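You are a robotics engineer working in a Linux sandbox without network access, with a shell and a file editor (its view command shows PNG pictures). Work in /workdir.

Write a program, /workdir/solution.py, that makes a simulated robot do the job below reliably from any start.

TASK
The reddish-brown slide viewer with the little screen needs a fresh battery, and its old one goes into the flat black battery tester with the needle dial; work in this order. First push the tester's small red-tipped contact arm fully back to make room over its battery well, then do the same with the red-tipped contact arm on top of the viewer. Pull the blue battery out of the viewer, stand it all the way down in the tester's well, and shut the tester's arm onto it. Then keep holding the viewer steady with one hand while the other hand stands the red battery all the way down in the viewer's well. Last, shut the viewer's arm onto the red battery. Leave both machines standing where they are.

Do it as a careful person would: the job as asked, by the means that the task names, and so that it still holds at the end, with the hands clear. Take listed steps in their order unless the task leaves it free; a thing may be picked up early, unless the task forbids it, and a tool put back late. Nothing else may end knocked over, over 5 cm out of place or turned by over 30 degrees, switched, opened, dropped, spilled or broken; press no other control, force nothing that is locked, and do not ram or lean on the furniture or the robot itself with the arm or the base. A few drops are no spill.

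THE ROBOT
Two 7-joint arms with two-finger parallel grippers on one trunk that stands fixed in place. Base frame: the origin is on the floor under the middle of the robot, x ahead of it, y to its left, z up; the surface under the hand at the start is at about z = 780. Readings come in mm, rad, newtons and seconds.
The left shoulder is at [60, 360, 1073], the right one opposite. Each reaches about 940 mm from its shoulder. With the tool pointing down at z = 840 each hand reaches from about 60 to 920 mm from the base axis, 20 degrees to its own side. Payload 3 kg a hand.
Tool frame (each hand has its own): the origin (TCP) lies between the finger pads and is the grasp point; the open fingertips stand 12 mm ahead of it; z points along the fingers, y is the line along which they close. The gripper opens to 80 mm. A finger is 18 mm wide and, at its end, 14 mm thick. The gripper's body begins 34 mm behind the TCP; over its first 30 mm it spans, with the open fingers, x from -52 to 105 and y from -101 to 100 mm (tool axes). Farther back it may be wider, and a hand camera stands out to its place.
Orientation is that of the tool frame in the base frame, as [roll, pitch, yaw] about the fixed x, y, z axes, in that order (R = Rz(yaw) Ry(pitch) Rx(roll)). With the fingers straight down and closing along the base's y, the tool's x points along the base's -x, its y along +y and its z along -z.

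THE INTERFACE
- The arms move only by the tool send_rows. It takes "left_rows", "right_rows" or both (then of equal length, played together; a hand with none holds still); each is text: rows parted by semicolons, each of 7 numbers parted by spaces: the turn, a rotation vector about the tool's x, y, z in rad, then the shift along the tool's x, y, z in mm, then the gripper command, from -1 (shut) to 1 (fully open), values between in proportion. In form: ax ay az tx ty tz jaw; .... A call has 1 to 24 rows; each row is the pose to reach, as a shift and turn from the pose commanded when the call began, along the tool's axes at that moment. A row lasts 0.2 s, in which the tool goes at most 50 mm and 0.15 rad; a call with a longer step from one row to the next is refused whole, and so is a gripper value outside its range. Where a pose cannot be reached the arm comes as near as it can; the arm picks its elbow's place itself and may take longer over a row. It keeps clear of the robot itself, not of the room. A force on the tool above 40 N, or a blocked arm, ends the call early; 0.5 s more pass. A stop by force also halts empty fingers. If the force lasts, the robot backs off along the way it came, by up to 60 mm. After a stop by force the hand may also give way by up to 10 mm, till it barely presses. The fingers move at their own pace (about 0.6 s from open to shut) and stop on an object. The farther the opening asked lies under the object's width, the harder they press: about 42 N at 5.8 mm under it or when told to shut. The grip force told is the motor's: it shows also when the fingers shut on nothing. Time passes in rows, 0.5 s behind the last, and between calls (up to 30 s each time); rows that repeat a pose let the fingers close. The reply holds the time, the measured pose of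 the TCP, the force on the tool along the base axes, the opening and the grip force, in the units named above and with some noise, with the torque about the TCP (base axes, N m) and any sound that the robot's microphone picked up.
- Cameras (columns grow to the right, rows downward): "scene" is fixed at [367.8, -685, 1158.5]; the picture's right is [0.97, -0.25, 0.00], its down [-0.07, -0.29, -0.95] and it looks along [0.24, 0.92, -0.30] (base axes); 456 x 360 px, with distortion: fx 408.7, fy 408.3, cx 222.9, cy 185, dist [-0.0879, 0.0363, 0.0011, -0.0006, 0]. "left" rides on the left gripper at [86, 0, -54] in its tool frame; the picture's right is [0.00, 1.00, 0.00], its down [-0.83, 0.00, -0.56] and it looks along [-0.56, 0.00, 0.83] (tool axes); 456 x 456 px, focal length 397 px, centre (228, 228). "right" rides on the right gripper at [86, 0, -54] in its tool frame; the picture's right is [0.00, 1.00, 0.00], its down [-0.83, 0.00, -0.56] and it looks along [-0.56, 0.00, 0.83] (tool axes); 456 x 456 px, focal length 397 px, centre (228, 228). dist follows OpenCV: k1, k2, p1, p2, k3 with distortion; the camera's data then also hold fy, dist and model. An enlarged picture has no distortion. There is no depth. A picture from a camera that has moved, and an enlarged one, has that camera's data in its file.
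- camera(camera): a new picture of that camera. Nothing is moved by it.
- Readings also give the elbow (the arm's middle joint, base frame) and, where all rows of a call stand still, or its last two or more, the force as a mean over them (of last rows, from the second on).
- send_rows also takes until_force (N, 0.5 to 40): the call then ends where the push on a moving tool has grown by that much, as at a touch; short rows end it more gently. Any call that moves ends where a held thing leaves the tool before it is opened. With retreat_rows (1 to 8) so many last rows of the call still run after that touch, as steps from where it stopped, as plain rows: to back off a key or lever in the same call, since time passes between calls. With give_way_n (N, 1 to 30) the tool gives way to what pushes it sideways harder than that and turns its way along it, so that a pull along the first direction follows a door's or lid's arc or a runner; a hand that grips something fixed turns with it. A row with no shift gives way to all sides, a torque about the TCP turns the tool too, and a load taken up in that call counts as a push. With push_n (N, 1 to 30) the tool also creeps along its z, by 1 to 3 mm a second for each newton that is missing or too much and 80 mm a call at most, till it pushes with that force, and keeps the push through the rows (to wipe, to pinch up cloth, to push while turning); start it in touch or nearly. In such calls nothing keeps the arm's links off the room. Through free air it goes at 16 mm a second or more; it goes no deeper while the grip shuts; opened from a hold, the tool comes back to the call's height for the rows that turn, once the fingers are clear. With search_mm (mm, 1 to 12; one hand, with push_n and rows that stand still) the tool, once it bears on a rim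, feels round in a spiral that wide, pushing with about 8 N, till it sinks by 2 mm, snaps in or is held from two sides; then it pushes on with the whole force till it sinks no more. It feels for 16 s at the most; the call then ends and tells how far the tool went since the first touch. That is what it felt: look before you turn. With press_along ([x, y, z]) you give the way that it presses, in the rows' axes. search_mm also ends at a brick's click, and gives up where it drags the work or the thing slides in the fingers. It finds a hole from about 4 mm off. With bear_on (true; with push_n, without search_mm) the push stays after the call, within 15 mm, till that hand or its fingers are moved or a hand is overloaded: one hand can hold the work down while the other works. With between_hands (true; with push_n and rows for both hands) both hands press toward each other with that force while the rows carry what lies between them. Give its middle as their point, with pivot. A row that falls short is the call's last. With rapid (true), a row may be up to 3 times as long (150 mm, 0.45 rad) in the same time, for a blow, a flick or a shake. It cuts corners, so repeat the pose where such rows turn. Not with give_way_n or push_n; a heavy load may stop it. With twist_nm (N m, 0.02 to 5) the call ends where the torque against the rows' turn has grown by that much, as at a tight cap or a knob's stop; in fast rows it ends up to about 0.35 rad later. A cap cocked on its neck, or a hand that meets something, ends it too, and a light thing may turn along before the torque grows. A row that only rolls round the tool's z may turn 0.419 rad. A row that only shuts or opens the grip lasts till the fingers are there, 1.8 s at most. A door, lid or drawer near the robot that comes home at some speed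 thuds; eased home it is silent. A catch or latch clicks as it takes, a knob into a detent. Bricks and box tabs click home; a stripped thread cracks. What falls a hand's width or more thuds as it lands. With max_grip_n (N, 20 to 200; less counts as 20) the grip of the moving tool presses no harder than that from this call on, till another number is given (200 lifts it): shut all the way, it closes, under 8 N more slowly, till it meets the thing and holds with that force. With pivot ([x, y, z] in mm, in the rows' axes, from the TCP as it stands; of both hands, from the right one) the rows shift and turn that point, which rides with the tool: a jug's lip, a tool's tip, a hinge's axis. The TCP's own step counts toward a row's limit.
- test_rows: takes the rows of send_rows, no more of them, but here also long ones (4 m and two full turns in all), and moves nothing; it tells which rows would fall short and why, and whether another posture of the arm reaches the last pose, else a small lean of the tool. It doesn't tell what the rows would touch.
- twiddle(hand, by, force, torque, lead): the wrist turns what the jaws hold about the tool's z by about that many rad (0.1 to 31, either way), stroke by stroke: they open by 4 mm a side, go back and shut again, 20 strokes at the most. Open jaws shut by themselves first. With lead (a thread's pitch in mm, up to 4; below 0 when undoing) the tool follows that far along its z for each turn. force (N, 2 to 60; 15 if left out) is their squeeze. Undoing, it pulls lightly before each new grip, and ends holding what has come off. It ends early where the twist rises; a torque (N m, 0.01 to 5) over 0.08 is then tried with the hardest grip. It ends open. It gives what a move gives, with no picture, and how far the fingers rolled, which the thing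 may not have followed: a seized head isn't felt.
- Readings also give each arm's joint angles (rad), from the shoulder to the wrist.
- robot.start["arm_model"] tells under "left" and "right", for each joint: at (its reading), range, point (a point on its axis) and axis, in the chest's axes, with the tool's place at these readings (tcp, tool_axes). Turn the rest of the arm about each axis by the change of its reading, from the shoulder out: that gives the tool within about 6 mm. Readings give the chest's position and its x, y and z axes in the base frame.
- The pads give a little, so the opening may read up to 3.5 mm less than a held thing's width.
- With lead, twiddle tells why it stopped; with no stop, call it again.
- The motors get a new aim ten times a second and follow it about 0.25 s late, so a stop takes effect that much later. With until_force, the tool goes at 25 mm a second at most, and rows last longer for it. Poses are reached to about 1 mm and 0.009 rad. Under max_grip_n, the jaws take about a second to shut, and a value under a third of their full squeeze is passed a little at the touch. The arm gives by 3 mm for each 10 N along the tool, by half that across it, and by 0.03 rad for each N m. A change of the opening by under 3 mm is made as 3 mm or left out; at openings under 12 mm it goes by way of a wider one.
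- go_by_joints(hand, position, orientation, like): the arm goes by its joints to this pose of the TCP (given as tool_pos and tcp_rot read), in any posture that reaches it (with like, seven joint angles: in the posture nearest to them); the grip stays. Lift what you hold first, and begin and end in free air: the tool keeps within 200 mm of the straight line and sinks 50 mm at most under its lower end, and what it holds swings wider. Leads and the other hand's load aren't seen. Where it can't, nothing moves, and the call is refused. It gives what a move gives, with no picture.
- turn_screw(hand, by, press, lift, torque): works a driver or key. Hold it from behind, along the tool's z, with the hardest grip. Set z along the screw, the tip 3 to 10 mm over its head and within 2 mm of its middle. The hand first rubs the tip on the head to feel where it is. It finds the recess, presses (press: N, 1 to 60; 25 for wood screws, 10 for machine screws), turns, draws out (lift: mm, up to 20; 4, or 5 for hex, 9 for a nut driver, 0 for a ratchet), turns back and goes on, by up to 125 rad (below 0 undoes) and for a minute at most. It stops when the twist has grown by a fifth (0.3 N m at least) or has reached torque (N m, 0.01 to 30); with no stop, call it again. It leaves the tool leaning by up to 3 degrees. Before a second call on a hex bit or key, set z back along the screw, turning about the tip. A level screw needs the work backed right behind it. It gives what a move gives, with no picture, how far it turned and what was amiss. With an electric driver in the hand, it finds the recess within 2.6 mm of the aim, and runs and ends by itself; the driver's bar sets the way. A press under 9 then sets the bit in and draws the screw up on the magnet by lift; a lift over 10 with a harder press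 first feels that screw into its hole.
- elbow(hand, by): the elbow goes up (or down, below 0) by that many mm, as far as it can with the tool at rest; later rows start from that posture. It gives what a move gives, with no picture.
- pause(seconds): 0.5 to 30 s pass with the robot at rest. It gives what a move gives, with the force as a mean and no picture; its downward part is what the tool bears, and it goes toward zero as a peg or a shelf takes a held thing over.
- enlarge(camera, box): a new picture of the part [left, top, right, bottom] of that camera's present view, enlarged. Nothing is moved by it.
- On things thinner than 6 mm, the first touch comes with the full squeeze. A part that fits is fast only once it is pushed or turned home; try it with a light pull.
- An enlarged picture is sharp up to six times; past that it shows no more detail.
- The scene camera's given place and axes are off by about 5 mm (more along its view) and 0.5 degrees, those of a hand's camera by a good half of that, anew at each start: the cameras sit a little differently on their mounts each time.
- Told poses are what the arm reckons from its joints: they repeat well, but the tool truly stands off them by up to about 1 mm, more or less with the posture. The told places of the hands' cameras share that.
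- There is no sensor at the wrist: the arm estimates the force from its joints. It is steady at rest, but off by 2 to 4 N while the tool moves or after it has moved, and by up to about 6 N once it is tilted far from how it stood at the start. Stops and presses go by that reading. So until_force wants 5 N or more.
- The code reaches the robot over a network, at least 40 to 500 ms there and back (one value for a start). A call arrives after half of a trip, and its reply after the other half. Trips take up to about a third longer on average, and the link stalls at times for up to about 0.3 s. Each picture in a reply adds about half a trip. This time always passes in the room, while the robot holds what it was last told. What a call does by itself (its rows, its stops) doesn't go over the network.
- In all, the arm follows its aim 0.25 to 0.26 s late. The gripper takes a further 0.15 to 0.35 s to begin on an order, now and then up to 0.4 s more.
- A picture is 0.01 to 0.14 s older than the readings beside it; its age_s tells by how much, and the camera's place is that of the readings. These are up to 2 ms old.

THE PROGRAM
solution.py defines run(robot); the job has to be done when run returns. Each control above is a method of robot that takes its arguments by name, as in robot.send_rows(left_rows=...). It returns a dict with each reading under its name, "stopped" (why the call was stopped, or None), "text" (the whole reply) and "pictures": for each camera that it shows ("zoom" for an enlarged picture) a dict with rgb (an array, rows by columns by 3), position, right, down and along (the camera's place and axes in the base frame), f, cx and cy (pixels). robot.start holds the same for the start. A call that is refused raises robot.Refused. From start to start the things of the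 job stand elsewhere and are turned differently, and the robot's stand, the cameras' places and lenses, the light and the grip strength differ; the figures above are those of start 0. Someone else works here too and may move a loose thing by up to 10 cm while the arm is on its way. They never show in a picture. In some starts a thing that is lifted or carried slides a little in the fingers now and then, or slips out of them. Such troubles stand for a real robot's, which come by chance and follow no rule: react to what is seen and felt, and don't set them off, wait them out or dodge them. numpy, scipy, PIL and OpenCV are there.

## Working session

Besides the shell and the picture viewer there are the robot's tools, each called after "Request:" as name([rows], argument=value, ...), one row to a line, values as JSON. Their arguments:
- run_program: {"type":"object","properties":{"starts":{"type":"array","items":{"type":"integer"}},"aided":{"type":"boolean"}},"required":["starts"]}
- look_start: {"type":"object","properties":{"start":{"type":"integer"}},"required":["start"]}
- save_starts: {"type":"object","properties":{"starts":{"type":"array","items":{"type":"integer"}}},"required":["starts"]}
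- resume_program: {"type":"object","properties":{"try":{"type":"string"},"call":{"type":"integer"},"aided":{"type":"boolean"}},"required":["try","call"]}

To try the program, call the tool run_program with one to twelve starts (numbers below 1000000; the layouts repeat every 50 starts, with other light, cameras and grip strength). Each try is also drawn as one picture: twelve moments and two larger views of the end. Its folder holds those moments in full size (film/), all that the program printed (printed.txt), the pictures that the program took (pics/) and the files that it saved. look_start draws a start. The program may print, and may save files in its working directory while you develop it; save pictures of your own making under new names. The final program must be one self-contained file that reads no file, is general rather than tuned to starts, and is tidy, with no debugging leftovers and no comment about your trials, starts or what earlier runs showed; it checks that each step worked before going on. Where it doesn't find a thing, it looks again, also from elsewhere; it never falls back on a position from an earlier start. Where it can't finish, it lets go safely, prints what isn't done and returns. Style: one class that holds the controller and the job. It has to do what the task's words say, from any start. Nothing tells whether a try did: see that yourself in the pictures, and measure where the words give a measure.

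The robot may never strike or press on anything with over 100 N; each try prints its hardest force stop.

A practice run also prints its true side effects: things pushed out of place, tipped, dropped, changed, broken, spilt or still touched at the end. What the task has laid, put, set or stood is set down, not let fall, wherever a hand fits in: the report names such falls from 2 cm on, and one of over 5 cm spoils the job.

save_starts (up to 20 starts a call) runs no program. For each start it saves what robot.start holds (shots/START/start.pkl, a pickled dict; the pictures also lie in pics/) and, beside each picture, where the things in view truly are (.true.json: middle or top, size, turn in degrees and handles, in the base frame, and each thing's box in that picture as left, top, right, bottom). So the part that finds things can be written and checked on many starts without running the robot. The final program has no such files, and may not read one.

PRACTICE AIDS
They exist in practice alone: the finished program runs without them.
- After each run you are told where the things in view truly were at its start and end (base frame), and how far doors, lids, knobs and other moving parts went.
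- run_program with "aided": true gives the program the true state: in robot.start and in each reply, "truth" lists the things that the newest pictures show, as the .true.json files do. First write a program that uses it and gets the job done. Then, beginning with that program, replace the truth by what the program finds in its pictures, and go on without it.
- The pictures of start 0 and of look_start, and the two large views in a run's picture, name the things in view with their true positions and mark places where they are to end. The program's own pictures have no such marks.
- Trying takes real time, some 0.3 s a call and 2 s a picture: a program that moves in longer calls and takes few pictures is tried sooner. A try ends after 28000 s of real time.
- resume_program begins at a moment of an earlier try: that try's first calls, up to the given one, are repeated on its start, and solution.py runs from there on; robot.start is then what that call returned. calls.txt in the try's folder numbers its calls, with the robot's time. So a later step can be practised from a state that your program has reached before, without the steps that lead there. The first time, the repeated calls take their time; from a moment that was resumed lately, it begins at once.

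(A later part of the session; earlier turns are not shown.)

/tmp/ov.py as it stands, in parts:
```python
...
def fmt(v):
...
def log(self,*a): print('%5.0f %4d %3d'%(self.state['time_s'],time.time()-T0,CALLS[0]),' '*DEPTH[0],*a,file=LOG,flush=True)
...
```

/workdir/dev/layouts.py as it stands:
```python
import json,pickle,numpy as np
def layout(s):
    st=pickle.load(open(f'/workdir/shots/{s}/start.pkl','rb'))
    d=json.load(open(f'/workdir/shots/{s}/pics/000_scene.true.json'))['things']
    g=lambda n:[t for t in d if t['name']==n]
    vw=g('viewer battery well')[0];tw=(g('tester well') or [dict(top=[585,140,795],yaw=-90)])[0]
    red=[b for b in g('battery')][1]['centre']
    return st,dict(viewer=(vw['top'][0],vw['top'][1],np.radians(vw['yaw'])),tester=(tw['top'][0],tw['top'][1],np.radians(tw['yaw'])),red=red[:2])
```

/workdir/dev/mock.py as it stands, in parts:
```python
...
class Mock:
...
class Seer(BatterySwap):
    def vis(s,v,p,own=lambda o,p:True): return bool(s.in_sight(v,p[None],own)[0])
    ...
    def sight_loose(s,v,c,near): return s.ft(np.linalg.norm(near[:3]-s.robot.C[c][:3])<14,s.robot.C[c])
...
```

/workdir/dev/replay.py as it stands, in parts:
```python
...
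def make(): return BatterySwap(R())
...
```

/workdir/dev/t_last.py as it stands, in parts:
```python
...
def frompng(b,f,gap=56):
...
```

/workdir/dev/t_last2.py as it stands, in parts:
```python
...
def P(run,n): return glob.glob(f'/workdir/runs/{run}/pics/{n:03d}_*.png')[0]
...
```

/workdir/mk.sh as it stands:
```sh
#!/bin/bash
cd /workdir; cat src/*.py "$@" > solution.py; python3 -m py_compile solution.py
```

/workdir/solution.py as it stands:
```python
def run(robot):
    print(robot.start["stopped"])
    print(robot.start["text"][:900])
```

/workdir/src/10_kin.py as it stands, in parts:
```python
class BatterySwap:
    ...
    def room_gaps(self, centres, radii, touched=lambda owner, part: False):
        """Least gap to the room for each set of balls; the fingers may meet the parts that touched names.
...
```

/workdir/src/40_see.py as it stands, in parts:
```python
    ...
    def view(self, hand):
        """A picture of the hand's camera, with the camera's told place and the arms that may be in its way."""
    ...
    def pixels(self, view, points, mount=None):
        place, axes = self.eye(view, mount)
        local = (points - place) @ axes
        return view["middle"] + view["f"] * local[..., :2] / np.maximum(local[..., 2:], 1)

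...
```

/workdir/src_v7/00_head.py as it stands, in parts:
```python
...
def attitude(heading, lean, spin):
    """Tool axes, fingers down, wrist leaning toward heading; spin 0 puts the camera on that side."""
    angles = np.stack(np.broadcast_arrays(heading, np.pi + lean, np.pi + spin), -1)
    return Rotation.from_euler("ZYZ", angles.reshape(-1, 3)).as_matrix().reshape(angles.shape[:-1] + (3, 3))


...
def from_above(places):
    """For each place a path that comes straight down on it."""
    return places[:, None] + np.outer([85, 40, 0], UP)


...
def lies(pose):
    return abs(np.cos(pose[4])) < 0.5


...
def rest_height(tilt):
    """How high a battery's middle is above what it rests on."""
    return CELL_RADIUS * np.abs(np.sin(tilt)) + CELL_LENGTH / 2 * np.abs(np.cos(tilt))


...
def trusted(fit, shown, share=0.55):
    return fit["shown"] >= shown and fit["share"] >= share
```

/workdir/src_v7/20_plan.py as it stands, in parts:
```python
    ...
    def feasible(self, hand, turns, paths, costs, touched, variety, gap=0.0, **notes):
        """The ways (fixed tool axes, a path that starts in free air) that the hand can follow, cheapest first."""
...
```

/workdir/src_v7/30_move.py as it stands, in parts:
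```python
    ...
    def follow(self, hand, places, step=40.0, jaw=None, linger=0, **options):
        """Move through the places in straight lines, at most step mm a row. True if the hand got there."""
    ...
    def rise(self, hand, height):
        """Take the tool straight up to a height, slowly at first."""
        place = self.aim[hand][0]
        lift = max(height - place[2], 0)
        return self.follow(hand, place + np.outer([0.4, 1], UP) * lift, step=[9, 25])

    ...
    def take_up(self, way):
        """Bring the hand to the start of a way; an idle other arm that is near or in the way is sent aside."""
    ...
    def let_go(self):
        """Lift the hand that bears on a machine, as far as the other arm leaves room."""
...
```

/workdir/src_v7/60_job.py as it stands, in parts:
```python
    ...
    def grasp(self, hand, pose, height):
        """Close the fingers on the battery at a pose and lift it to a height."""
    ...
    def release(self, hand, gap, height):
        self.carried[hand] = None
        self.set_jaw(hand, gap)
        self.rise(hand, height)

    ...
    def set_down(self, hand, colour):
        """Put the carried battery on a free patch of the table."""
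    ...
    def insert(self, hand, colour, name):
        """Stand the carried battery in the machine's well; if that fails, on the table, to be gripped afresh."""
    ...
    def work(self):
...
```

Request:
resume_program(try="033_start302", call=70)

```text
start 302: the program ran to its end; ended at 121 s after 0 calls; force stops 0; side effects: battery blue is still touched; picture: runs/035_start302/film.png
truly, at the start (base frame, mm): tester contact arm middle [577.0, 90.0, 846.0], turned to -0.0 degrees (shut 0.0, open 100.0); viewer contact arm middle [647.0, -357.0, 877.0], turned to 1.8 degrees (shut 0.0, open 100.0); battery middle [654.0, -360.0, 850.0], turned 64.0 degrees; tester well top [585.0, 90.0, 795.0], turned -90.0 degrees; slide viewer middle [656.0, -316.0, 827.0], turned -116.0 degrees; battery middle [682.0, -108.0, 805.0], turned 170.0 degrees; viewer battery well top [654.0, -360.0, 825.0], turned -116.0 degrees; stamp pad middle [550.0, 500.0, 787.0], turned 90.0 degrees; viewer switch middle [592.0, -329.0, 816.0], turned to 0.0 degrees (shut 0.0, open 60.0); tare key middle [702.0, 436.0, 805.0], slid to -0.0 (shut 0.0, open 4.0); rechargeable battery middle [800.0, -390.0, 805.0], turned -71.0 degrees; rechargeable battery middle [800.0, -435.0, 805.0], turned -180.0 degrees; letter scale middle [770.0, 480.0, 794.0], turned -95.0 degrees
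truly, at the end (base frame, mm): tester contact arm middle [613.0, 91.0, 873.0], turned to 100.0 degrees (shut 0.0, open 100.0); viewer contact arm middle [678.0, -371.0, 903.0], turned to 100.0 degrees (shut 0.0, open 100.0); battery middle [587.0, 92.0, 944.0], turned 99.0 degrees; tester well top [587.0, 91.0, 795.0], turned -89.0 degrees; slide viewer middle [656.0, -315.0, 827.0], turned -115.0 degrees; battery middle [682.0, -108.0, 805.0], turned 170.0 degrees; viewer battery well top [654.0, -359.0, 825.0], turned -115.0 degrees; test key middle [561.0, 152.0, 824.0], slid to -0.0 (shut 0.0, open 4.0); battery tester middle [581.0, 131.0, 812.0], turned -89.0 degrees; old statement middle [722.0, 110.0, 780.0], turned -92.0 degrees; book plate middle [722.0, 285.0, 780.0], turned -88.0 degrees; seed envelope middle [850.0, 110.0, 780.0], turned -89.0 degrees; stamp pad middle [550.0, 500.0, 787.0], turned 90.0 degrees; record card middle [850.0, 285.0, 780.0], turned -90.0 degrees; tare key middle [702.0, 436.0, 805.0], slid to -0.0 (shut 0.0, open 4.0); rubber stamp middle [875.0, -170.0, 819.0], turned -90.0 degrees
truly, parts that move: tester contact arm turns from 0 (shut) to 100 (open) degrees: -0 at the start, -0 to 100 on the way, 100 at the end; viewer contact arm turns from 0 (shut) to 100 (open) degrees: 1.8 at the start, 1.8 to 100 on the way, 100 at the end; viewer switch turns from 0 (shut) to 60 (open) degrees: 0 at the start, 0 to 0 on the way, 0 at the end; tare key slides from 0 (shut) to 4 (open) mm: -0 at the start, -0 to -0 on the way, -0 at the end; number wheel turns from 0 (shut) to 270 (open) degrees: 0 at the start, 0 to 0 on the way, 0 at the end; coin counter switch slides from 0 (shut) to 25 (open) mm: 0 at the start, 0 to 0 on the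 way, 0 at the end; test key slides from 0 (shut) to 4 (open) mm: -0 at the start, -0 to -0 on the way, -0 at the end
None
time_s: 121.1
left_tool_pos: [379.9, 469.6, 1080.1]
left_tcp_rot: [-3.14, 0.0, 3.14]
left_wrist_force: [-1.7, -0.1, -0.7]
left_torque: [0.11, -0.12, 0.04]
left_gripper_width: 0.0
left_finger_force: 24.9
left_joint angles: [-0.312, -0.675, -0.016, 2.674, -0.01, 1.145, -0.323]
left_elbow: [-67.1, 320.2, 1370.9]
right_tool_pos: [586.5, 91.1, 965.9]
right_tcp_rot: [3.14, -0.026, 0.054]
right_wrist_force: [-0.5, -1.0, -1.3]
right_torque: [0.11, -0.16, -0.13]
right_gripper_width: 24.7
right_finger_force: 35.3
right_joint angles: [0.656, 0.534, 0.068, 1.593, -0.061, 0.997, -2.449]
right_elbow: [240.1, -213.9, 1303.2]
chest position: [-0.3, -0.1, 1073.0]
chest axes: [[1.0, 0.0, 0.0], [0.0, 1.0, 0.0], [0.0, 0.0, 1.0]]
```

```bash
cd /workdir && ./mk.sh && export OMP_NUM_THREADS=1 && cat > /tmp/t.py <<'E'
import sys
sys.path.insert(0,'/workdir/dev')
from t_last2 import *
b=make();print(frompng(b,P('033_start302',90),0)[1])
E
python3 /tmp/t.py; grep -n "for above in" -B12 -A18 src/60_job.py
```

```text
[609.823  49.441 967.304]
78-        pose, ways = self.loose[colour], self.ways_to_pick(colour, 1) or self.ways_to_pick(colour, 4)
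79-        if pose[4] < 1:
80-            goal, _ = self.pair_up(name, lambda effort: favour(self.ways_at_well(name, effort), ways))
81-            ways = favour(ways, [goal] if goal else [])
82-        if not ways:
83-            self.loose.pop(colour)
84-            return
85-        way = cheapest(ways)[0]
86-        hand, height = way["hand"], way["path"][0, 2]
87-        self.set_jaw(hand, way["gap"])
88-        if not self.take_up(way):
89-            return
90:        for above in (32, 0, None):
91-            fit = self.sight_loose(self.view(hand), colour, self.loose[colour])
92-            if not trusted(fit, 20, 0.4):
93-                self.loose.pop(colour)
94-                break
95-            self.loose[colour] = fit["pose"]
96-            place = way["path"][-1] + fit["pose"][:3] - pose[:3]
97-            if np.linalg.norm(fit["pose"][:3] - pose[:3]) > 12 or np.abs(fit["pose"] - pose)[3:].max() > 0.15:
98-                break
99-            if above is None:
100-                if np.linalg.norm(place - self.tool(hand)[0]) < 5:
101-                    return self.grasp(hand, self.loose.pop(colour), height)
102-            elif not self.follow(hand, [place + above * UP], step=5, until_force=10):
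103-                break
104-        self.rise(hand, height)
105-
106-    def set_down(self, hand, colour):
107-        """Put the carried battery on a free patch of the table."""
108-        self.let_go()
```

```bash
cd /workdir && export OMP_NUM_THREADS=1 && python3 - <<'E'
p='src/60_job.py'
s=open(p).read()
a=s.index("        for above in (32, 0, None):\n");b=s.index("    def set_down(")
s=s[:a]+'''        for above in (32, 0) if lies(pose) else (32, 0, 0):
            fit = self.sight_loose(self.view(hand), colour, self.loose[colour])
            if not trusted(fit, 20, 0.4):
                self.loose.pop(colour)
                break
            self.loose[colour], moved = fit["pose"], fit["pose"] - pose
            if np.linalg.norm(moved[:3]) > 12 or np.abs(moved[3:]).max() > 0.15:
                break
            if not self.follow(hand, [way["path"][-1] + moved[:3] + above * UP], step=5, until_force=10):
                break
        else:
            return self.grasp(hand, self.loose.pop(colour), height)
        self.rise(hand, height)

'''+s[b:]
open(p,'w').write(s)
E
./mk.sh && cat dev/aid.py | head -80; sed -n 1,25p dev/mock.py; grep -n "TROUBLE\|trouble" dev/mock.py | head -30
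```

```text
import pickle, time, sys, traceback
T0=time.time();LOG=open('log.txt','w');DEPTH=[0];N=[0];TRUTH=[[]];B_=BatterySwap
def fmt(v):
        if 'rgb' in v: return '#%d'%v['n']
        if 'share' in v: return 'fit(%.0f %.2f %s%s)'%(v['shown'],v['share'],fmt(v.get('pose',0)),' tell %.1f'%v['telling'] if 'telling' in v else '')
        if 'cost' in v: return 'way(%s c%.0f lean%.2f%s)'%(v['hand'],v['cost'],np.arccos(-v['turn'][2,2]),' g%s'%fmt(v['grip']) if 'grip' in v else '')
        return '{'+', '.join('%s:%s'%(k,fmt(x)) for k,x in v.items())+'}'
    if isinstance(v,np.ndarray): return '['+' '.join(('%.1f' if abs(x)>7 else '%.3f')%x for x in v.ravel()[:9])+']'
    if isinstance(v,(tuple,list)): return '('+', '.join(map(fmt,v[:4]))+')'
    if callable(v): return '_'
    if isinstance(v,(float,np.floating)): return '%.2f'%v
    return str(v)
def log(self,*a): print('%5.0f %4d %3d'%(self.state['time_s'],time.time()-T0,CALLS[0]),' '*DEPTH[0],*a,file=LOG,flush=True)
CALLS=[0]
def wrap_(name,enter=False,extra=None):
    f=getattr(B_,name)
    def g(self,*a,**k):
        if enter: log(self,'>',name,*map(fmt,a))
        DEPTH[0]+=1
        try: r=f(self,*a,**k)
        finally: DEPTH[0]-=1
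        if not enter or r is not None or extra: log(self,'<' if enter else '=',name,*map(fmt,a),'->',fmt(r),extra(self,r,*a) if extra else '')
        return r
    setattr(B_,name,g)
def t_machine(self,r,view,name,*a):
    w=[t for t in view['truth'] if t['name'].startswith(name) and t['name'].endswith(' well')]
    if not w or 'pose' not in r: return ''
    e=r['pose'][:2]-w[0]['top'][:2];return 'ERR %.1f %.1f %.1f yaw %.1f'%(*e,r['pose'][2]-780,(np.degrees(r['pose'][3])-w[0]['yaw']+180)%360-180)
def t_arm(self,r,view,name):
    return ' '.join('deg %.1f TRUE %.1f'%(np.degrees(r['pose'][3]),t['now']) for t in view['truth'] if t['name']==name+' contact arm')
def t_cell(self,r,view,*a):
    B=[t for t in view['truth'] if t['name']=='battery']
    if not B or 'pose' not in r: return ''
    t=min(B,key=lambda t:np.linalg.norm(t['centre']-r['pose'][:3]));return 'ERR %.1f %.1f %.1f tilt %.1f TRUE %d'%(*(r['pose'][:3]-t['centre']),np.degrees(r['pose'][4]),t['tilt'])
for n in 'swing pull pick set_down lower insert find_machines find_cell calibrate hold stand_clear'.split(): wrap_(n,True)
for n in 'pair_up face overlook'.split(): wrap_(n)
wrap_('fit_mount',extra=lambda self,r,hand,name,f:fmt(self.mount[hand])+fmt(self.machine[name]))
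wrap_('grasp',extra=lambda self,r,hand,*a:'w %.1f'%self.state[hand+'_gripper_width'])
wrap_('release',extra=lambda self,r,hand,*a:'')
wrap_('seek_machine',extra=t_machine);wrap_('sight_arm',extra=t_arm)
for n in 'sight_loose sight_load sight_in_well seek_cell'.split(): wrap_(n,extra=t_cell)
_sm=B_.sight_machine
def _sm2(self,view,name,*a):
    r=_sm(self,view,name,*a)
    if sys._getframe(1).f_code.co_name!='seek_machine': log(self,'= sight_machine',fmt(view),name,fmt(r),t_machine(self,r,view,name))
    return r
B_.sight_machine=_sm2
_settle=B_.settle_aim
def _s2(self,hand,reply,place,turn):
    had=self.carrier();ok=_settle(self,hand,reply,place,turn);CALLS[0]+=1
    if reply['stopped']: log(self,'STOP',sys._getframe(2).f_code.co_name,reply['stopped'][:110],'short',fmt(place-self.tool(hand)[0]),'F',reply[hand+'_wrist_force'])
    elif not ok: log(self,'SHORT',sys._getframe(2).f_code.co_name,fmt(place-self.tool(hand)[0]),'F',reply[hand+'_wrist_force'])
    if had and not self.carrier(): log(self,'LOST',had)
    return ok
B_.settle_aim=_s2
_view=B_.view
def _v2(self,hand):
    cam=self.robot.camera;got=[]
    class P:
        def camera(s,**k): got.append(cam(**k));return got[0]
    real,self.robot=self.robot,P()
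    try: v=_view(self,hand)
    finally: self.robot=real
    T=got[0].get('truth') or [];T=T['things'] if isinstance(T,dict) else T
    N[0]+=1;CALLS[0]+=1;tag=sys._getframe(1).f_code.co_name;v.update(n=N[0],truth=T)
    pickle.dump(dict(pic=got[0]['pictures'][hand],truth=T,state={k:x for k,x in self.state.items() if k not in('pictures','truth','text')},hand=hand,tag=tag,
        me={k:getattr(self,k) for k in 'mount machine angle loaded loose carried'.split()}),open('%02d_%s_%s.pkl'%(N[0],hand,tag),'wb'))
    return v
B_.view=_v2
_hop=B_.hop
def _h2(self,hand,goal,pose=None):
    real=self.robot
    if type(real).__name__=='P': return _hop(self,hand,goal,pose)
    class P:
        proxy=1;Refused=real.Refused
        def go_by_joints(s,**k):
            try: return real.go_by_joints(**k)
"""Kinematic stand-in with true-state 'vision', to exercise the job logic offline."""
import sys,os,time,pickle,glob,json
os.environ['OMP_NUM_THREADS']='1';os.environ['OPENBLAS_NUM_THREADS']='1'
sys.path.insert(0,'/workdir/dev');os.chdir('/workdir')
from layouts import layout
src=''.join(open(f).read() for f in sorted(glob.glob('/workdir/src/*.py')));exec(compile(src,'/workdir/solution.py','exec'))
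class Refused(Exception): pass
class Mock:
    Refused=Refused
    def __init__(s,n,trouble):
        s.start,lay=layout(n);s.st={k:v for k,v in s.start.items() if k!='pictures'};s.k=BatterySwap(s);s.rng=np.random.default_rng(n+1000);s.trouble=trouble
        s.M={k:np.array([*lay[k][:2],780,lay[k][2]]) for k in('tester','viewer')};s.A={'tester':0,'viewer':ARM_SHUT}
        s.C={'red':cell_pose(np.array([*lay['red'],780.]),UP),'blue':cell_pose(s.M['viewer'][:3]+45*UP,UP)};s.held={};s.calls=0;s.notes=[]
    def tool(s,h): return np.array(s.st[h+'_tool_pos']),Rotation.from_euler('xyz',s.st[h+'_tcp_rot']).as_matrix()
    def put(s,h,q,p,T):
        s.st=dict(s.st,stopped=None);s.calls+=1;s.st['time_s']+=2
        s.st[h+'_joint angles']=list(q);s.st[h+'_tool_pos']=list(p);s.st[h+'_tcp_rot']=list(Rotation.from_matrix(T).as_euler('xyz'))
        if h in s.held:
            c,f,a=s.held[h]
            if s.rng.random()<s.trouble/2:
                R_=Rotation.from_rotvec([0,s.rng.choice([-.1,.1,.25]),0]);f,a=R_.apply(f)+s.rng.uniform(0,6)*(-T[2]),R_.apply(a);s.held[h]=c,f,a;s.notes.append('slide')
            s.C[c]=cell_pose(p+T@f,T@a)
    def drop(s,h):
        c,f,a=s.held.pop(h);P=s.C[c];foot,ax=cell_ends(P)
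        for n,m in s.M.items():
10:    def __init__(s,n,trouble):
11:        s.start,lay=layout(n);s.st={k:v for k,v in s.start.items() if k!='pictures'};s.k=BatterySwap(s);s.rng=np.random.default_rng(n+1000);s.trouble=trouble
20:            if s.rng.random()<s.trouble/2:
35:        if hand in s.held and s.rng.random()<s.trouble: s.drop(hand);s.st[hand+'_gripper_width']=0
```

```bash
cd /workdir && export OMP_NUM_THREADS=1 && sed -n 80,120p dev/aid.py && cat > dev/topple.py <<'E'

_ins=B_.insert;DONE=set();RNG=np.random.default_rng()
def _ins2(self,hand,colour,name):
    if colour not in DONE and self.carried[hand]:
        DONE.add(colour);self.let_go()
        foot,axis=self.carried[hand]
        x,y,heading=RNG.uniform((450,-330,0),(720,280,2*np.pi),(900,3)).T
        lean,tilt=np.arctan2(axis[0],-axis[2]),0.7
        turns=attitude(heading,lean-np.copysign(tilt,lean),np.pi)
        spots=np.c_[x,y,np.full(len(x),TABLE+rest_height(tilt)+2)]
        room=self.room_gaps(spots[:,None],np.zeros(1),lambda o,p:o=='table')
        ways=self.feasible(hand,turns,from_above(spots-turns@(foot+axis*25)),RNG.uniform(0,30,len(x))+.3*np.abs(room-50),lambda o,p:o=='table',0.15,56)
        if ways and self.take_up(ways[0]) and self.carried[hand]:
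            self.follow(hand,[ways[0]['path'][-1]],step=8);self.release(hand,56,ways[0]['path'][0,2])
            log(self,'TOPPLED',colour,fmt(ways[0]['path'][-1]))
            return False
    return _ins(self,hand,colour,name)
B_.insert=_ins2
E
timeout 500 python3 dev/mock.py 0.08 1 2 3 4 2>&1 | tail -8; cat dev/aid.py dev/topple.py > /tmp/ov.py; ./mk.sh /tmp/ov.py; python3 -c "import ast;ast.parse(open('solution.py').read())"
```

```text
            try: return real.go_by_joints(**k)
            except real.Refused as e:
                log(self,'REFUSED',hand,str(e)[:300],'from',fmt(self.joints(hand)),'to',fmt(np.array(k['like'])),'gaps',fmt(self.gaps(hand,np.linspace(self.joints(hand),k['like'],30)).min(0)));raise
    self.robot=P()
    try: return _hop(self,hand,goal,pose)
    finally: self.robot=real
B_.hop=_h2
_route=B_.route
def _r2(self,hand,goal):
    r=_route(self,hand,goal)
    if r is None: log(self,'NOROUTE',hand,fmt(self.gaps(hand,np.array([self.joints(hand),goal]))))
    return r
B_.route=_r2
Stopped: the blue battery is nowhere to be seen. Not done: move the blue battery into the tester; shut the tester's contact arm; stand the red battery in the viewer; shut the viewer's contact arm.
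1 FAIL 62 3s ['slide', 'lying']
2 OK 94 4s []
3 OK 98 4s []
4 OK 99 4s ['slide']
```

```bash
cd /workdir && export OMP_NUM_THREADS=1 && sed -n 25,90p dev/mock.py
```

```text
        for n,m in s.M.items():
            if np.hypot(*(foot-m[:3])[:2])<4: s.C[c]=cell_pose(m[:3]+FLOOR[n]*UP,UP);return
        if foot[2]<786 and ax[2]>.98: s.C[c]=cell_pose(np.r_[foot[:2],780],UP);return
        while True:
            xy=P[:2]+s.rng.normal(0,60 if P[2]>800 else 1,2)
            if 430<xy[0]<740 and all(np.linalg.norm((l:=(np.r_[xy,780]-m[:3])@about_z(m[3]))[:2]-np.clip(l[:2],BODY[n][0][:2],BODY[n][1][:2]))>28 for n,m in s.M.items()): break
            if P[2]<=800: break
        s.C[c]=np.r_[xy,793,s.rng.uniform(-3,3) if P[2]>800 else P[3],np.pi/2];s.notes.append('lying')
    def go_by_joints(s,hand,position,orientation,like):
        s.put(hand,like,np.array(position),Rotation.from_euler('xyz',orientation).as_matrix())
        if hand in s.held and s.rng.random()<s.trouble: s.drop(hand);s.st[hand+'_gripper_width']=0
        return s.st
    def send_rows(s,until_force=None,push_n=None,**k):
        h='left' if 'left_rows' in k else 'right';rows=np.array([r.split() for r in k[h+'_rows'].split(';')],float);p0,T0=s.tool(h);q=np.array(s.st[h+'_joint angles'])[None]
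        assert len(rows)<=24 and np.linalg.norm(np.diff(np.vstack([[0,0,0],rows[:,3:6]]),axis=0),axis=1).max()<=50 and np.abs(rows[:,6]).max()<=1
        caller=sys._getframe(2).f_code.co_name
        if until_force==7 and caller in('hold','lower','set_down'): rows=rows[:-2]
        for r in rows:
            p,T=p0+T0@r[3:6],T0@Rotation.from_rotvec(r[:3]).as_matrix();q,ok=s.k.reach(h,p[None],T[None],q)
            if not ok[0]: s.notes.append('unreached '+caller)
        s.put(h,q[0],p,T);w=(rows[-1,6]+1)*40;s.st[h+'_wrist_force']=[0,0,push_n or 0]
        if w<20 and h not in s.held and s.st[h+'_gripper_width']>30:
            for c,P in s.C.items():
                if np.linalg.norm(P[:3]-p)<26: a=cell_ends(P)[1]@T;a=a*([0,1,0] if abs(a[1])>.75 else [1,0,1]);a/=np.linalg.norm(a);s.held[h]=c,(P[:3]-p)@T*[1,0,1]-25*a,a
        if h in s.held and w>s.st[h+'_gripper_width']+3: s.drop(h)
        s.st[h+'_gripper_width']=(49 if abs(s.held[h][2][1])>.5 else 24.5) if h in s.held else w
        if caller=='swing' and until_force: L=sys._getframe(2).f_locals;s.A[L['name']]=ARM_OPEN if L['opening'] else ARM_SHUT
        return s.st
    def camera(s,camera):
        p,T=s.tool(camera);ax=T@np.array([[0,1,0],[-.827,0,-.563],[-.563,0,.827]]).T
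        return dict(pictures={camera:dict(rgb=np.zeros((2,2,3)),position=p+T@CAMERA_PLACE,right=ax[:,0],down=ax[:,1],along=ax[:,2],f=397,cx=228,cy=228)})
class Seer(BatterySwap):
    def vis(s,v,p,own=lambda o,p:True): return bool(s.in_sight(v,p[None],own)[0])
    def ft(s,ok,pose): return dict(pose=pose.copy(),shown=60,share=.9 if ok else .1,telling=3)
    def seek_machine(s,v,n): return s.ft(s.vis(v,s.robot.M[n][:3]+TOP[n]*UP),s.robot.M[n])
    def sight_machine(s,v,n,*a): return s.ft(1,s.robot.M[n])
    def fit_mount(s,*a): pass
    def sight_arm(s,v,n): w=v['place']-s.machine[n][:3]-hinge(n)[2]*UP;return dict(s.ft(1,np.r_[0,0,0,s.robot.A[n]]),telling=4 if s.robot.A[n]>1 else 4*np.hypot(*w[:2])/np.linalg.norm(w))
    def seek_cell(s,v,c): return s.ft(s.vis(v,s.robot.C[c][:3],lambda o,p:o==c) and s.robot.C[c][2]<810,s.robot.C[c])
    def sight_loose(s,v,c,near): return s.ft(np.linalg.norm(near[:3]-s.robot.C[c][:3])<14,s.robot.C[c])
    def sight_in_well(s,v,c,n): return s.ft(np.linalg.norm(s.machine[n][:2]-s.robot.C[c][:2])<3,s.robot.C[c])
    def sight_load(s,v,c): return s.ft(1,s.robot.C[c])
if __name__=='__main__':
  for n in map(int,sys.argv[2:]):
    r=Mock(n,float(sys.argv[1]));t=time.time();b=Seer(r);b.work()
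    ok=all(np.linalg.norm(r.C[c][:2]-r.M[m][:2])<2 and r.A[m]<.1 for c,m in(('blue','tester'),('red','viewer')))
    print(n,'OK' if ok else 'FAIL',r.calls,'%.0fs'%(time.time()-t),r.notes,flush=True)
```

```bash
cd /workdir && export OMP_NUM_THREADS=1 && cat > /tmp/t.py <<'E'
import sys
sys.path.insert(0,'/workdir/dev')
sys.argv=['x']
from mock import *
np.set_printoptions(precision=1,suppress=True)
r=Mock(1,0.08);b=Seer(r)
o=b.overlook
def ov(h,x,y):
    k=o(h,x,y);v=b.view(h);print(h,x,y,k,b.pixels(v,r.C['blue'][None,:3]),b.vis(v,r.C['blue'][:3],lambda o,p:o=='blue'));return k
b.overlook=ov
b.work();print(r.C,r.M)
E
python3 /tmp/t.py
```

```text
right 590 -190 True [[ 69.9 272.5]] False
left 590 140 True [[350.3 272.5]] False
right 440 -330 True [[-54.8 287.8]] False
left 440 260 True [[452.2 145. ]] False
right 450 -30 True [[205.8 153.5]] False
right 700 -300 True [[-23.6 366.1]] False
left 700 30 True [[256.8 366.1]] False
right 540 -500 True [[-140.9  431.7]] False
left 600 400 True [[571.2 281. ]] False
Stopped: the blue battery is nowhere to be seen. Not done: move the blue battery into the tester; shut the tester's contact arm; stand the red battery in the viewer; shut the viewer's contact arm.
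{'red': array([530., -10., 805.,   0.,   0.]), 'blue': array([537.1,  -4.5, 793. ,  -2.4,   1.6])} {'tester': array([585. , 140. , 780. ,  -1.6]), 'viewer': array([ 440. , -312. ,  780. ,   -2.7])}
```

Request:
run_program(starts=[352,355,362,363,364,365,366,367], aided=true)

```text
start 352: the program ran to its end; ended at 417 s after 209 calls; force stops 0; side effects: none; picture: runs/036_start352/film.png
truly, at the start (base frame, mm): tester contact arm middle [577.0, 90.0, 846.0], turned to -0.0 degrees (shut 0.0, open 100.0); viewer contact arm middle [647.0, -357.0, 877.0], turned to 1.8 degrees (shut 0.0, open 100.0); battery middle [654.0, -360.0, 850.0], turned 64.0 degrees; tester well top [585.0, 90.0, 795.0], turned -90.0 degrees; slide viewer middle [656.0, -316.0, 827.0], turned -116.0 degrees; battery middle [682.0, -108.0, 805.0], turned 170.0 degrees; viewer battery well top [654.0, -360.0, 825.0], turned -116.0 degrees; test key middle [560.0, 152.0, 824.0], slid to -0.0 (shut 0.0, open 4.0); battery tester middle [580.0, 130.0, 812.0], turned -90.0 degrees; old statement middle [722.0, 110.0, 780.0], turned -92.0 degrees; viewer switch middle [592.0, -329.0, 816.0], turned to 0.0 degrees (shut 0.0, open 60.0); seed envelope middle [850.0, 110.0, 780.0], turned -89.0 degrees; book plate middle [722.0, 285.0, 780.0], turned -88.0 degrees; rubber stamp middle [875.0, -170.0, 819.0], turned -90.0 degrees; record card middle [850.0, 285.0, 780.0], turned -90.0 degrees; rechargeable battery middle [800.0, -390.0, 805.0], turned -71.0 degrees
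truly, at the end (base frame, mm): tester contact arm middle [579.0, 92.0, 847.0], turned to 1.4 degrees (shut 0.0, open 100.0); viewer contact arm middle [649.0, -356.0, 877.0], turned to 1.5 degrees (shut 0.0, open 100.0); battery middle [586.0, 91.0, 820.0], turned 91.0 degrees; tester well top [587.0, 92.0, 795.0], turned -89.0 degrees; slide viewer middle [657.0, -315.0, 827.0], turned -114.0 degrees; battery middle [655.0, -359.0, 850.0], turned -139.0 degrees; viewer battery well top [656.0, -359.0, 825.0], turned -114.0 degrees; stamp pad middle [550.0, 500.0, 787.0], turned 90.0 degrees; viewer switch middle [594.0, -329.0, 816.0], turned to 0.0 degrees (shut 0.0, open 60.0); test key middle [561.0, 153.0, 824.0], slid to -0.0 (shut 0.0, open 4.0)
truly, parts that move: tester contact arm turns from 0 (shut) to 100 (open) degrees: -0 at the start, -0 to 100 on the way, 1.4 at the end; viewer contact arm turns from 0 (shut) to 100 (open) degrees: 1.8 at the start, 1.2 to 100 on the way, 1.5 at the end; test key slides from 0 (shut) to 4 (open) mm: -0 at the start, -0 to -0 on the way, -0 at the end; viewer switch turns from 0 (shut) to 60 (open) degrees: 0 at the start, 0 to 0 on the way, 0 at the end; sorting table left drawer slides from 0 (shut) to 288 (open) mm: 0 at the start, 0 to 0 on the way, 0 at the end; tare key slides from 0 (shut) to 4 (open) mm: -0 at the start, -0 to -0 on the way, -0 at the end; sorting table middle drawer slides from 0 (shut) to 288 (open) mm: 0 at the start, 0 to 0 on the way, 0 at the end; number wheel turns from 0 (shut) to 270 (open) degrees: 0 at the start, 0 to 0 on the way, 0 at the end

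start 355: the program ran to its end; ended at 279 s after 159 calls; force stops 0; side effects: none; picture: runs/036_start355/film.png
truly, at the start (base frame, mm): tester contact arm middle [577.0, 140.0, 846.0], turned to -0.0 degrees (shut 0.0, open 100.0); viewer contact arm middle [636.0, -278.0, 877.0], turned to 1.8 degrees (shut 0.0, open 100.0); battery middle [633.0, -284.0, 850.0], turned -28.0 degrees; tester well top [585.0, 140.0, 795.0], turned -90.0 degrees; slide viewer middle [677.0, -288.0, 827.0], turned 152.0 degrees; battery middle [487.0, -114.0, 805.0], turned 86.0 degrees; viewer battery well top [633.0, -284.0, 825.0], turned 152.0 degrees; test key middle [560.0, 202.0, 824.0], slid to -0.0 (shut 0.0, open 4.0); battery tester middle [580.0, 180.0, 812.0], turned -90.0 degrees; old statement middle [722.0, 160.0, 780.0], turned -92.0 degrees; book plate middle [722.0, 335.0, 780.0], turned -88.0 degrees; viewer switch middle [667.0, -225.0, 816.0], turned to 0.0 degrees (shut 0.0, open 60.0); seed envelope middle [850.0, 160.0, 780.0], turned -89.0 degrees; record card middle [850.0, 335.0, 780.0], turned -90.0 degrees; sorting table left drawer middle [611.0, 307.0, 683.0], slid to 0.0 (shut 0.0, open 288.0); rechargeable battery middle [800.0, -340.0, 805.0], turned -71.0 degrees
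truly, at the end (base frame, mm): tester contact arm middle [577.0, 143.0, 847.0], turned to 1.3 degrees (shut 0.0, open 100.0); viewer contact arm middle [637.0, -278.0, 877.0], turned to 1.5 degrees (shut 0.0, open 100.0); battery middle [584.0, 143.0, 820.0], turned 50.0 degrees; tester well top [585.0, 143.0, 795.0], turned -91.0 degrees; slide viewer middle [678.0, -289.0, 827.0], turned 152.0 degrees; battery middle [633.0, -284.0, 850.0], turned -139.0 degrees; viewer battery well top [633.0, -285.0, 825.0], turned 152.0 degrees; stamp pad middle [550.0, 550.0, 787.0], turned 90.0 degrees; test key middle [561.0, 206.0, 824.0], slid to -0.0 (shut 0.0, open 4.0); battery tester middle [580.0, 183.0, 812.0], turned -91.0 degrees
truly, parts that move: tester contact arm turns from 0 (shut) to 100 (open) degrees: -0 at the start, -0 to 100 on the way, 1.3 at the end; viewer contact arm turns from 0 (shut) to 100 (open) degrees: 1.8 at the start, 1.2 to 100 on the way, 1.5 at the end; test key slides from 0 (shut) to 4 (open) mm: -0 at the start, -0 to -0 on the way, -0 at the end; viewer switch turns from 0 (shut) to 60 (open) degrees: 0 at the start, 0 to 0 on the way, 0 at the end; sorting table left drawer slides from 0 (shut) to 288 (open) mm: 0 at the start, 0 to 0 on the way, 0 at the end; tare key slides from 0 (shut) to 4 (open) mm: -0 at the start, -0 to -0 on the way, -0 at the end; sorting table middle drawer slides from 0 (shut) to 288 (open) mm: 0 at the start, 0 to 0 on the way, 0 at the end; number wheel turns from 0 (shut) to 270 (open) degrees: 0 at the start, 0 to 0 on the way, 0 at the end

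start 362: the program ran to its end; ended at 338 s after 161 calls; force stops 0; side effects: none; picture: runs/036_start362/film.png
truly, at the start (base frame, mm): tester contact arm middle [577.0, 240.0, 846.0], turned to -0.0 degrees (shut 0.0, open 100.0); viewer contact arm middle [683.0, -168.0, 877.0], turned to 1.8 degrees (shut 0.0, open 100.0); battery middle [679.0, -162.0, 850.0], turned -145.0 degrees; tester well top [585.0, 240.0, 795.0], turned -90.0 degrees; slide viewer middle [655.0, -200.0, 827.0], turned 35.0 degrees; battery middle [684.0, 126.0, 805.0], turned -61.0 degrees; viewer battery well top [678.0, -162.0, 825.0], turned 35.0 degrees; test key middle [560.0, 302.0, 824.0], slid to -0.0 (shut 0.0, open 4.0); viewer switch middle [716.0, -219.0, 816.0], turned to 0.0 degrees (shut 0.0, open 60.0); battery tester middle [580.0, 280.0, 812.0], turned -90.0 degrees; old statement middle [722.0, 260.0, 780.0], turned -92.0 degrees; rechargeable battery middle [800.0, -240.0, 805.0], turned -71.0 degrees; rechargeable battery middle [800.0, -285.0, 805.0], turned -180.0 degrees; battery middle [800.0, -330.0, 805.0], turned -157.0 degrees; book plate middle [722.0, 435.0, 780.0], turned -88.0 degrees; seed envelope middle [850.0, 260.0, 780.0], turned -89.0 degrees
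truly, at the end (base frame, mm): tester contact arm middle [579.0, 241.0, 847.0], turned to 1.5 degrees (shut 0.0, open 100.0); viewer contact arm middle [681.0, -165.0, 877.0], turned to 1.5 degrees (shut 0.0, open 100.0); battery middle [587.0, 242.0, 820.0], turned 89.0 degrees; tester well top [586.0, 241.0, 795.0], turned -90.0 degrees; slide viewer middle [655.0, -197.0, 827.0], turned 37.0 degrees; battery middle [677.0, -159.0, 850.0], turned 105.0 degrees; viewer battery well top [677.0, -159.0, 825.0], turned 37.0 degrees; test key middle [561.0, 303.0, 824.0], slid to -0.0 (shut 0.0, open 4.0); battery tester middle [581.0, 281.0, 812.0], turned -90.0 degrees
truly, parts that move: tester contact arm turns from 0 (shut) to 100 (open) degrees: -0 at the start, -0 to 100 on the way, 1.5 at the end; viewer contact arm turns from 0 (shut) to 100 (open) degrees: 1.8 at the start, 1.1 to 100 on the way, 1.5 at the end; test key slides from 0 (shut) to 4 (open) mm: -0 at the start, -0 to -0 on the way, -0 at the end; viewer switch turns from 0 (shut) to 60 (open) degrees: 0 at the start, 0 to 0 on the way, 0 at the end; seal press lever turns from 0 (shut) to 36 (open) degrees: -0 at the start, -0 to -0 on the way, -0 at the end; sorting table left drawer slides from 0 (shut) to 288 (open) mm: 0 at the start, 0 to 0 on the way, 0 at the end; tare key slides from 0 (shut) to 4 (open) mm: -0 at the start, -0 to -0 on the way, -0 at the end

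start 363: the program ran to its end; ended at 717 s after 371 calls; force stops 0; side effects: none; picture: runs/036_start363/film.png
truly, at the start (base frame, mm): tester contact arm middle [577.0, 190.0, 846.0], turned to -0.0 degrees (shut 0.0, open 100.0); viewer contact arm middle [476.0, -50.0, 877.0], turned to 1.8 degrees (shut 0.0, open 100.0); battery middle [477.0, -58.0, 850.0], turned 15.0 degrees; tester well top [585.0, 190.0, 795.0], turned -90.0 degrees; slide viewer middle [513.0, -30.0, 827.0], turned -165.0 degrees; battery middle [439.0, 62.0, 805.0], turned 155.0 degrees; viewer battery well top [478.0, -58.0, 825.0], turned -165.0 degrees; test key middle [560.0, 252.0, 824.0], slid to -0.0 (shut 0.0, open 4.0); battery tester middle [580.0, 230.0, 812.0], turned -90.0 degrees; book plate middle [722.0, 385.0, 780.0], turned -88.0 degrees; old statement middle [722.0, 210.0, 780.0], turned -92.0 degrees; tare key middle [702.0, 536.0, 805.0], slid to -0.0 (shut 0.0, open 4.0); stamp pad middle [550.0, 600.0, 787.0], turned 90.0 degrees; record card middle [850.0, 385.0, 780.0], turned -90.0 degrees; seed envelope middle [850.0, 210.0, 780.0], turned -89.0 degrees; rechargeable battery middle [800.0, -290.0, 805.0], turned -71.0 degrees
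truly, at the end (base frame, mm): viewer contact arm middle [477.0, -57.0, 877.0], turned to 1.6 degrees (shut 0.0, open 100.0); slide viewer middle [512.0, -34.0, 827.0], turned -160.0 degrees; battery middle [480.0, -65.0, 850.0], turned -130.0 degrees; viewer battery well top [480.0, -64.0, 825.0], turned -160.0 degrees; stamp pad middle [550.0, 600.0, 787.0], turned 90.0 degrees; test key middle [561.0, 251.0, 824.0], slid to -0.0 (shut 0.0, open 4.0); battery tester middle [582.0, 230.0, 812.0], turned -88.0 degrees
truly, parts that move: tester contact arm turns from 0 (shut) to 100 (open) degrees: -0 at the start, -0 to 100 on the way, 1.3 at the end; viewer contact arm turns from 0 (shut) to 100 (open) degrees: 1.8 at the start, 1.1 to 100 on the way, 1.6 at the end; test key slides from 0 (shut) to 4 (open) mm: -0 at the start, -0 to -0 on the way, -0 at the end; tare key slides from 0 (shut) to 4 (open) mm: -0 at the start, -0 to -0 on the way, -0 at the end; viewer switch turns from 0 (shut) to 60 (open) degrees: 0 at the start, 0 to 0 on the way, 0 at the end; sorting table left drawer slides from 0 (shut) to 288 (open) mm: 0 at the start, 0 to 0 on the way, 0 at the end

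start 364: the program ran to its end; ended at 383 s after 212 calls; force stops 0; side effects: none; picture: runs/036_start364/film.png
truly, at the start (base frame, mm): tester contact arm middle [577.0, 140.0, 846.0], turned to -0.0 degrees (shut 0.0, open 100.0); viewer contact arm middle [604.0, -136.0, 877.0], turned to 1.8 degrees (shut 0.0, open 100.0); battery middle [605.0, -143.0, 850.0], turned 7.0 degrees; tester well top [585.0, 140.0, 795.0], turned -90.0 degrees; slide viewer middle [643.0, -121.0, 827.0], turned -173.0 degrees; battery middle [432.0, -121.0, 805.0], turned 168.0 degrees; viewer battery well top [605.0, -143.0, 825.0], turned -173.0 degrees; test key middle [560.0, 202.0, 824.0], slid to -0.0 (shut 0.0, open 4.0); battery tester middle [580.0, 180.0, 812.0], turned -90.0 degrees; viewer switch middle [598.0, -75.0, 816.0], turned to 0.0 degrees (shut 0.0, open 60.0); old statement middle [722.0, 160.0, 780.0], turned -92.0 degrees; book plate middle [722.0, 335.0, 780.0], turned -88.0 degrees; seed envelope middle [850.0, 160.0, 780.0], turned -89.0 degrees; record card middle [850.0, 335.0, 780.0], turned -90.0 degrees; rechargeable battery middle [800.0, -340.0, 805.0], turned -71.0 degrees
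truly, at the end (base frame, mm): tester contact arm middle [579.0, 141.0, 847.0], turned to 1.8 degrees (shut 0.0, open 100.0); viewer contact arm middle [604.0, -136.0, 877.0], turned to 1.6 degrees (shut 0.0, open 100.0); battery middle [588.0, 141.0, 820.0], turned -11.0 degrees; tester well top [587.0, 141.0, 795.0], turned -89.0 degrees; slide viewer middle [643.0, -121.0, 827.0], turned -173.0 degrees; battery middle [605.0, -143.0, 850.0], turned 11.0 degrees; viewer battery well top [605.0, -143.0, 825.0], turned -173.0 degrees; stamp pad middle [550.0, 550.0, 787.0], turned 90.0 degrees; test key middle [561.0, 203.0, 824.0], slid to -0.0 (shut 0.0, open 4.0); tare key middle [702.0, 486.0, 805.0], slid to -0.0 (shut 0.0, open 4.0); battery tester middle [581.0, 181.0, 812.0], turned -89.0 degrees
truly, parts that move: tester contact arm turns from 0 (shut) to 100 (open) degrees: -0 at the start, -0 to 100 on the way, 1.8 at the end; viewer contact arm turns from 0 (shut) to 100 (open) degrees: 1.8 at the start, 1.3 to 100 on the way, 1.6 at the end; test key slides from 0 (shut) to 4 (open) mm: -0 at the start, -0 to -0 on the way, -0 at the end; viewer switch turns from 0 (shut) to 60 (open) degrees: 0 at the start, 0 to 0 on the way, 0 at the end; tare key slides from 0 (shut) to 4 (open) mm: -0 at the start, -0 to -0 on the way, -0 at the end; sorting table middle drawer slides from 0 (shut) to 288 (open) mm: 0 at the start, 0 to 0 on the way, 0 at the end

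start 365: the program ran to its end; ended at 335 s after 180 calls; force stops 0; side effects: none; picture: runs/036_start365/film.png
truly, at the start (base frame, mm): tester contact arm middle [577.0, 140.0, 846.0], turned to -0.0 degrees (shut 0.0, open 100.0); viewer contact arm middle [705.0, -306.0, 877.0], turned to 1.8 degrees (shut 0.0, open 100.0); battery middle [705.0, -299.0, 850.0], turned -177.0 degrees; tester well top [585.0, 140.0, 795.0], turned -90.0 degrees; slide viewer middle [665.0, -318.0, 827.0], turned 3.0 degrees; battery middle [627.0, -88.0, 805.0], turned -10.0 degrees; viewer battery well top [705.0, -299.0, 825.0], turned 3.0 degrees; test key middle [560.0, 202.0, 824.0], slid to -0.0 (shut 0.0, open 4.0); battery tester middle [580.0, 180.0, 812.0], turned -90.0 degrees; old statement middle [722.0, 160.0, 780.0], turned -92.0 degrees; viewer switch middle [706.0, -368.0, 816.0], turned to 0.0 degrees (shut 0.0, open 60.0); seed envelope middle [850.0, 160.0, 780.0], turned -89.0 degrees; book plate middle [722.0, 335.0, 780.0], turned -88.0 degrees; rechargeable battery middle [800.0, -385.0, 805.0], turned -180.0 degrees; battery middle [800.0, -430.0, 805.0], turned -157.0 degrees; record card middle [850.0, 335.0, 780.0], turned -90.0 degrees
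truly, at the end (base frame, mm): tester contact arm middle [577.0, 145.0, 847.0], turned to 1.3 degrees (shut 0.0, open 100.0); viewer contact arm middle [706.0, -303.0, 877.0], turned to 1.5 degrees (shut 0.0, open 100.0); slide viewer middle [666.0, -317.0, 827.0], turned 4.0 degrees; battery middle [705.0, -295.0, 850.0], turned -87.0 degrees; viewer battery well top [706.0, -296.0, 825.0], turned 4.0 degrees; viewer switch middle [709.0, -365.0, 816.0], turned to 0.0 degrees (shut 0.0, open 60.0); battery tester middle [580.0, 185.0, 812.0], turned -91.0 degrees
truly, parts that move: tester contact arm turns from 0 (shut) to 100 (open) degrees: -0 at the start, -0 to 100 on the way, 1.3 at the end; viewer contact arm turns from 0 (shut) to 100 (open) degrees: 1.8 at the start, 1.1 to 100 on the way, 1.5 at the end; test key slides from 0 (shut) to 4 (open) mm: -0 at the start, -0 to -0 on the way, -0 at the end; viewer switch turns from 0 (shut) to 60 (open) degrees: 0 at the start, 0 to 0 on the way, 0 at the end; tare key slides from 0 (shut) to 4 (open) mm: -0 at the start, -0 to -0 on the way, -0 at the end; number wheel turns from 0 (shut) to 270 (open) degrees: 0 at the start, 0 to 0 on the way, 0 at the end; seal press lever turns from 0 (shut) to 36 (open) degrees: -0 at the start, -0 to -0 on the way, -0 at the end; sorting table left drawer slides from 0 (shut) to 288 (open) mm: 0 at the start, 0 to 0 on the way, 0 at the end

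start 366: the program ran to its end; ended at 459 s after 226 calls; force stops 0; side effects: none; picture: runs/036_start366/film.png
truly, at the start (base frame, mm): tester contact arm middle [577.0, 140.0, 846.0], turned to -0.0 degrees (shut 0.0, open 100.0); viewer contact arm middle [508.0, -172.0, 877.0], turned to 1.8 degrees (shut 0.0, open 100.0); battery middle [501.0, -173.0, 850.0], turned -84.0 degrees; tester well top [585.0, 140.0, 795.0], turned -90.0 degrees; slide viewer middle [522.0, -212.0, 827.0], turned 96.0 degrees; battery middle [709.0, -54.0, 805.0], turned -65.0 degrees; viewer battery well top [501.0, -173.0, 825.0], turned 96.0 degrees; test key middle [560.0, 202.0, 824.0], slid to -0.0 (shut 0.0, open 4.0); battery tester middle [580.0, 180.0, 812.0], turned -90.0 degrees; viewer switch middle [569.0, -168.0, 816.0], turned to 0.0 degrees (shut 0.0, open 60.0); old statement middle [722.0, 160.0, 780.0], turned -92.0 degrees; book plate middle [722.0, 335.0, 780.0], turned -88.0 degrees; sorting table left drawer middle [611.0, 307.0, 683.0], slid to 0.0 (shut 0.0, open 288.0); sorting table middle drawer middle [611.0, -200.0, 683.0], slid to 0.0 (shut 0.0, open 288.0); seed envelope middle [850.0, 160.0, 780.0], turned -89.0 degrees; rechargeable battery middle [800.0, -340.0, 805.0], turned -71.0 degrees
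truly, at the end (base frame, mm): tester contact arm middle [577.0, 143.0, 847.0], turned to 1.4 degrees (shut 0.0, open 100.0); viewer contact arm middle [508.0, -173.0, 877.0], turned to 1.5 degrees (shut 0.0, open 100.0); battery middle [585.0, 144.0, 820.0], turned 33.0 degrees; tester well top [585.0, 143.0, 795.0], turned -91.0 degrees; slide viewer middle [522.0, -213.0, 827.0], turned 96.0 degrees; battery middle [500.0, -174.0, 850.0], turned -35.0 degrees; viewer battery well top [500.0, -174.0, 825.0], turned 96.0 degrees; test key middle [560.0, 205.0, 824.0], slid to -0.0 (shut 0.0, open 4.0); viewer switch middle [569.0, -169.0, 816.0], turned to 0.0 degrees (shut 0.0, open 60.0); battery tester middle [580.0, 183.0, 812.0], turned -91.0 degrees
truly, parts that move: tester contact arm turns from 0 (shut) to 100 (open) degrees: -0 at the start, -0 to 100 on the way, 1.4 at the end; viewer contact arm turns from 0 (shut) to 100 (open) degrees: 1.8 at the start, 1.1 to 100 on the way, 1.5 at the end; test key slides from 0 (shut) to 4 (open) mm: -0 at the start, -0 to -0 on the way, -0 at the end; viewer switch turns from 0 (shut) to 60 (open) degrees: 0 at the start, 0 to 0 on the way, 0 at the end; sorting table left drawer slides from 0 (shut) to 288 (open) mm: 0 at the start, 0 to 0 on the way, 0 at the end; sorting table middle drawer slides from 0 (shut) to 288 (open) mm: 0 at the start, 0 to 0 on the way, 0 at the end; tare key slides from 0 (shut) to 4 (open) mm: -0 at the start, -0 to -0 on the way, -0 at the end

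start 367: the program ran to its end; ended at 326 s after 178 calls; force stops 0; side effects: none; picture: runs/036_start367/film.png
truly, at the start (base frame, mm): tester contact arm middle [627.0, 190.0, 846.0], turned to -0.0 degrees (shut 0.0, open 100.0); viewer contact arm middle [662.0, -47.0, 877.0], turned to 1.8 degrees (shut 0.0, open 100.0); battery middle [660.0, -54.0, 850.0], turned -9.0 degrees; tester well top [635.0, 190.0, 795.0], turned -90.0 degrees; slide viewer middle [704.0, -44.0, 827.0], turned 171.0 degrees; battery middle [546.0, -32.0, 805.0], turned -172.0 degrees; viewer battery well top [660.0, -54.0, 825.0], turned 171.0 degrees; test key middle [610.0, 252.0, 824.0], slid to -0.0 (shut 0.0, open 4.0); battery tester middle [630.0, 230.0, 812.0], turned -90.0 degrees; old statement middle [772.0, 210.0, 780.0], turned -92.0 degrees; book plate middle [772.0, 385.0, 780.0], turned -88.0 degrees; sorting table left drawer middle [661.0, 357.0, 683.0], slid to 0.0 (shut 0.0, open 288.0); tare key middle [752.0, 536.0, 805.0], slid to -0.0 (shut 0.0, open 4.0); stamp pad middle [600.0, 600.0, 787.0], turned 90.0 degrees
truly, at the end (base frame, mm): tester contact arm middle [629.0, 191.0, 847.0], turned to 1.5 degrees (shut 0.0, open 100.0); viewer contact arm middle [662.0, -47.0, 877.0], turned to 1.5 degrees (shut 0.0, open 100.0); battery middle [638.0, 191.0, 820.0], turned 86.0 degrees; tester well top [637.0, 191.0, 795.0], turned -89.0 degrees; slide viewer middle [704.0, -44.0, 827.0], turned 171.0 degrees; battery middle [661.0, -55.0, 850.0], turned -115.0 degrees; viewer battery well top [661.0, -55.0, 825.0], turned 171.0 degrees; stamp pad middle [600.0, 600.0, 787.0], turned 90.0 degrees; test key middle [611.0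, 252.0, 824.0], slid to -0.0 (shut 0.0, open 4.0); battery tester middle [631.0, 231.0, 812.0], turned -89.0 degrees
truly, parts that move: tester contact arm turns from 0 (shut) to 100 (open) degrees: -0 at the start, -0 to 100 on the way, 1.5 at the end; viewer contact arm turns from 0 (shut) to 100 (open) degrees: 1.8 at the start, 1.2 to 100 on the way, 1.5 at the end; test key slides from 0 (shut) to 4 (open) mm: -0 at the start, -0 to -0 on the way, -0 at the end; sorting table left drawer slides from 0 (shut) to 288 (open) mm: 0 at the start, 0 to 0 on the way, 0 at the end; tare key slides from 0 (shut) to 4 (open) mm: -0 at the start, -0 to -0 on the way, -0 at the end; viewer switch turns from 0 (shut) to 60 (open) degrees: 0 at the start, 0 to 0 on the way, 0 at the end; seal press lever turns from 0 (shut) to 36 (open) degrees: -0 at the start, -0 to -0 on the way, -0 at the end; sorting table middle drawer slides from 0 (shut) to 288 (open) mm: 0 at the start, 0 to 0 on the way, 0 at the end
```

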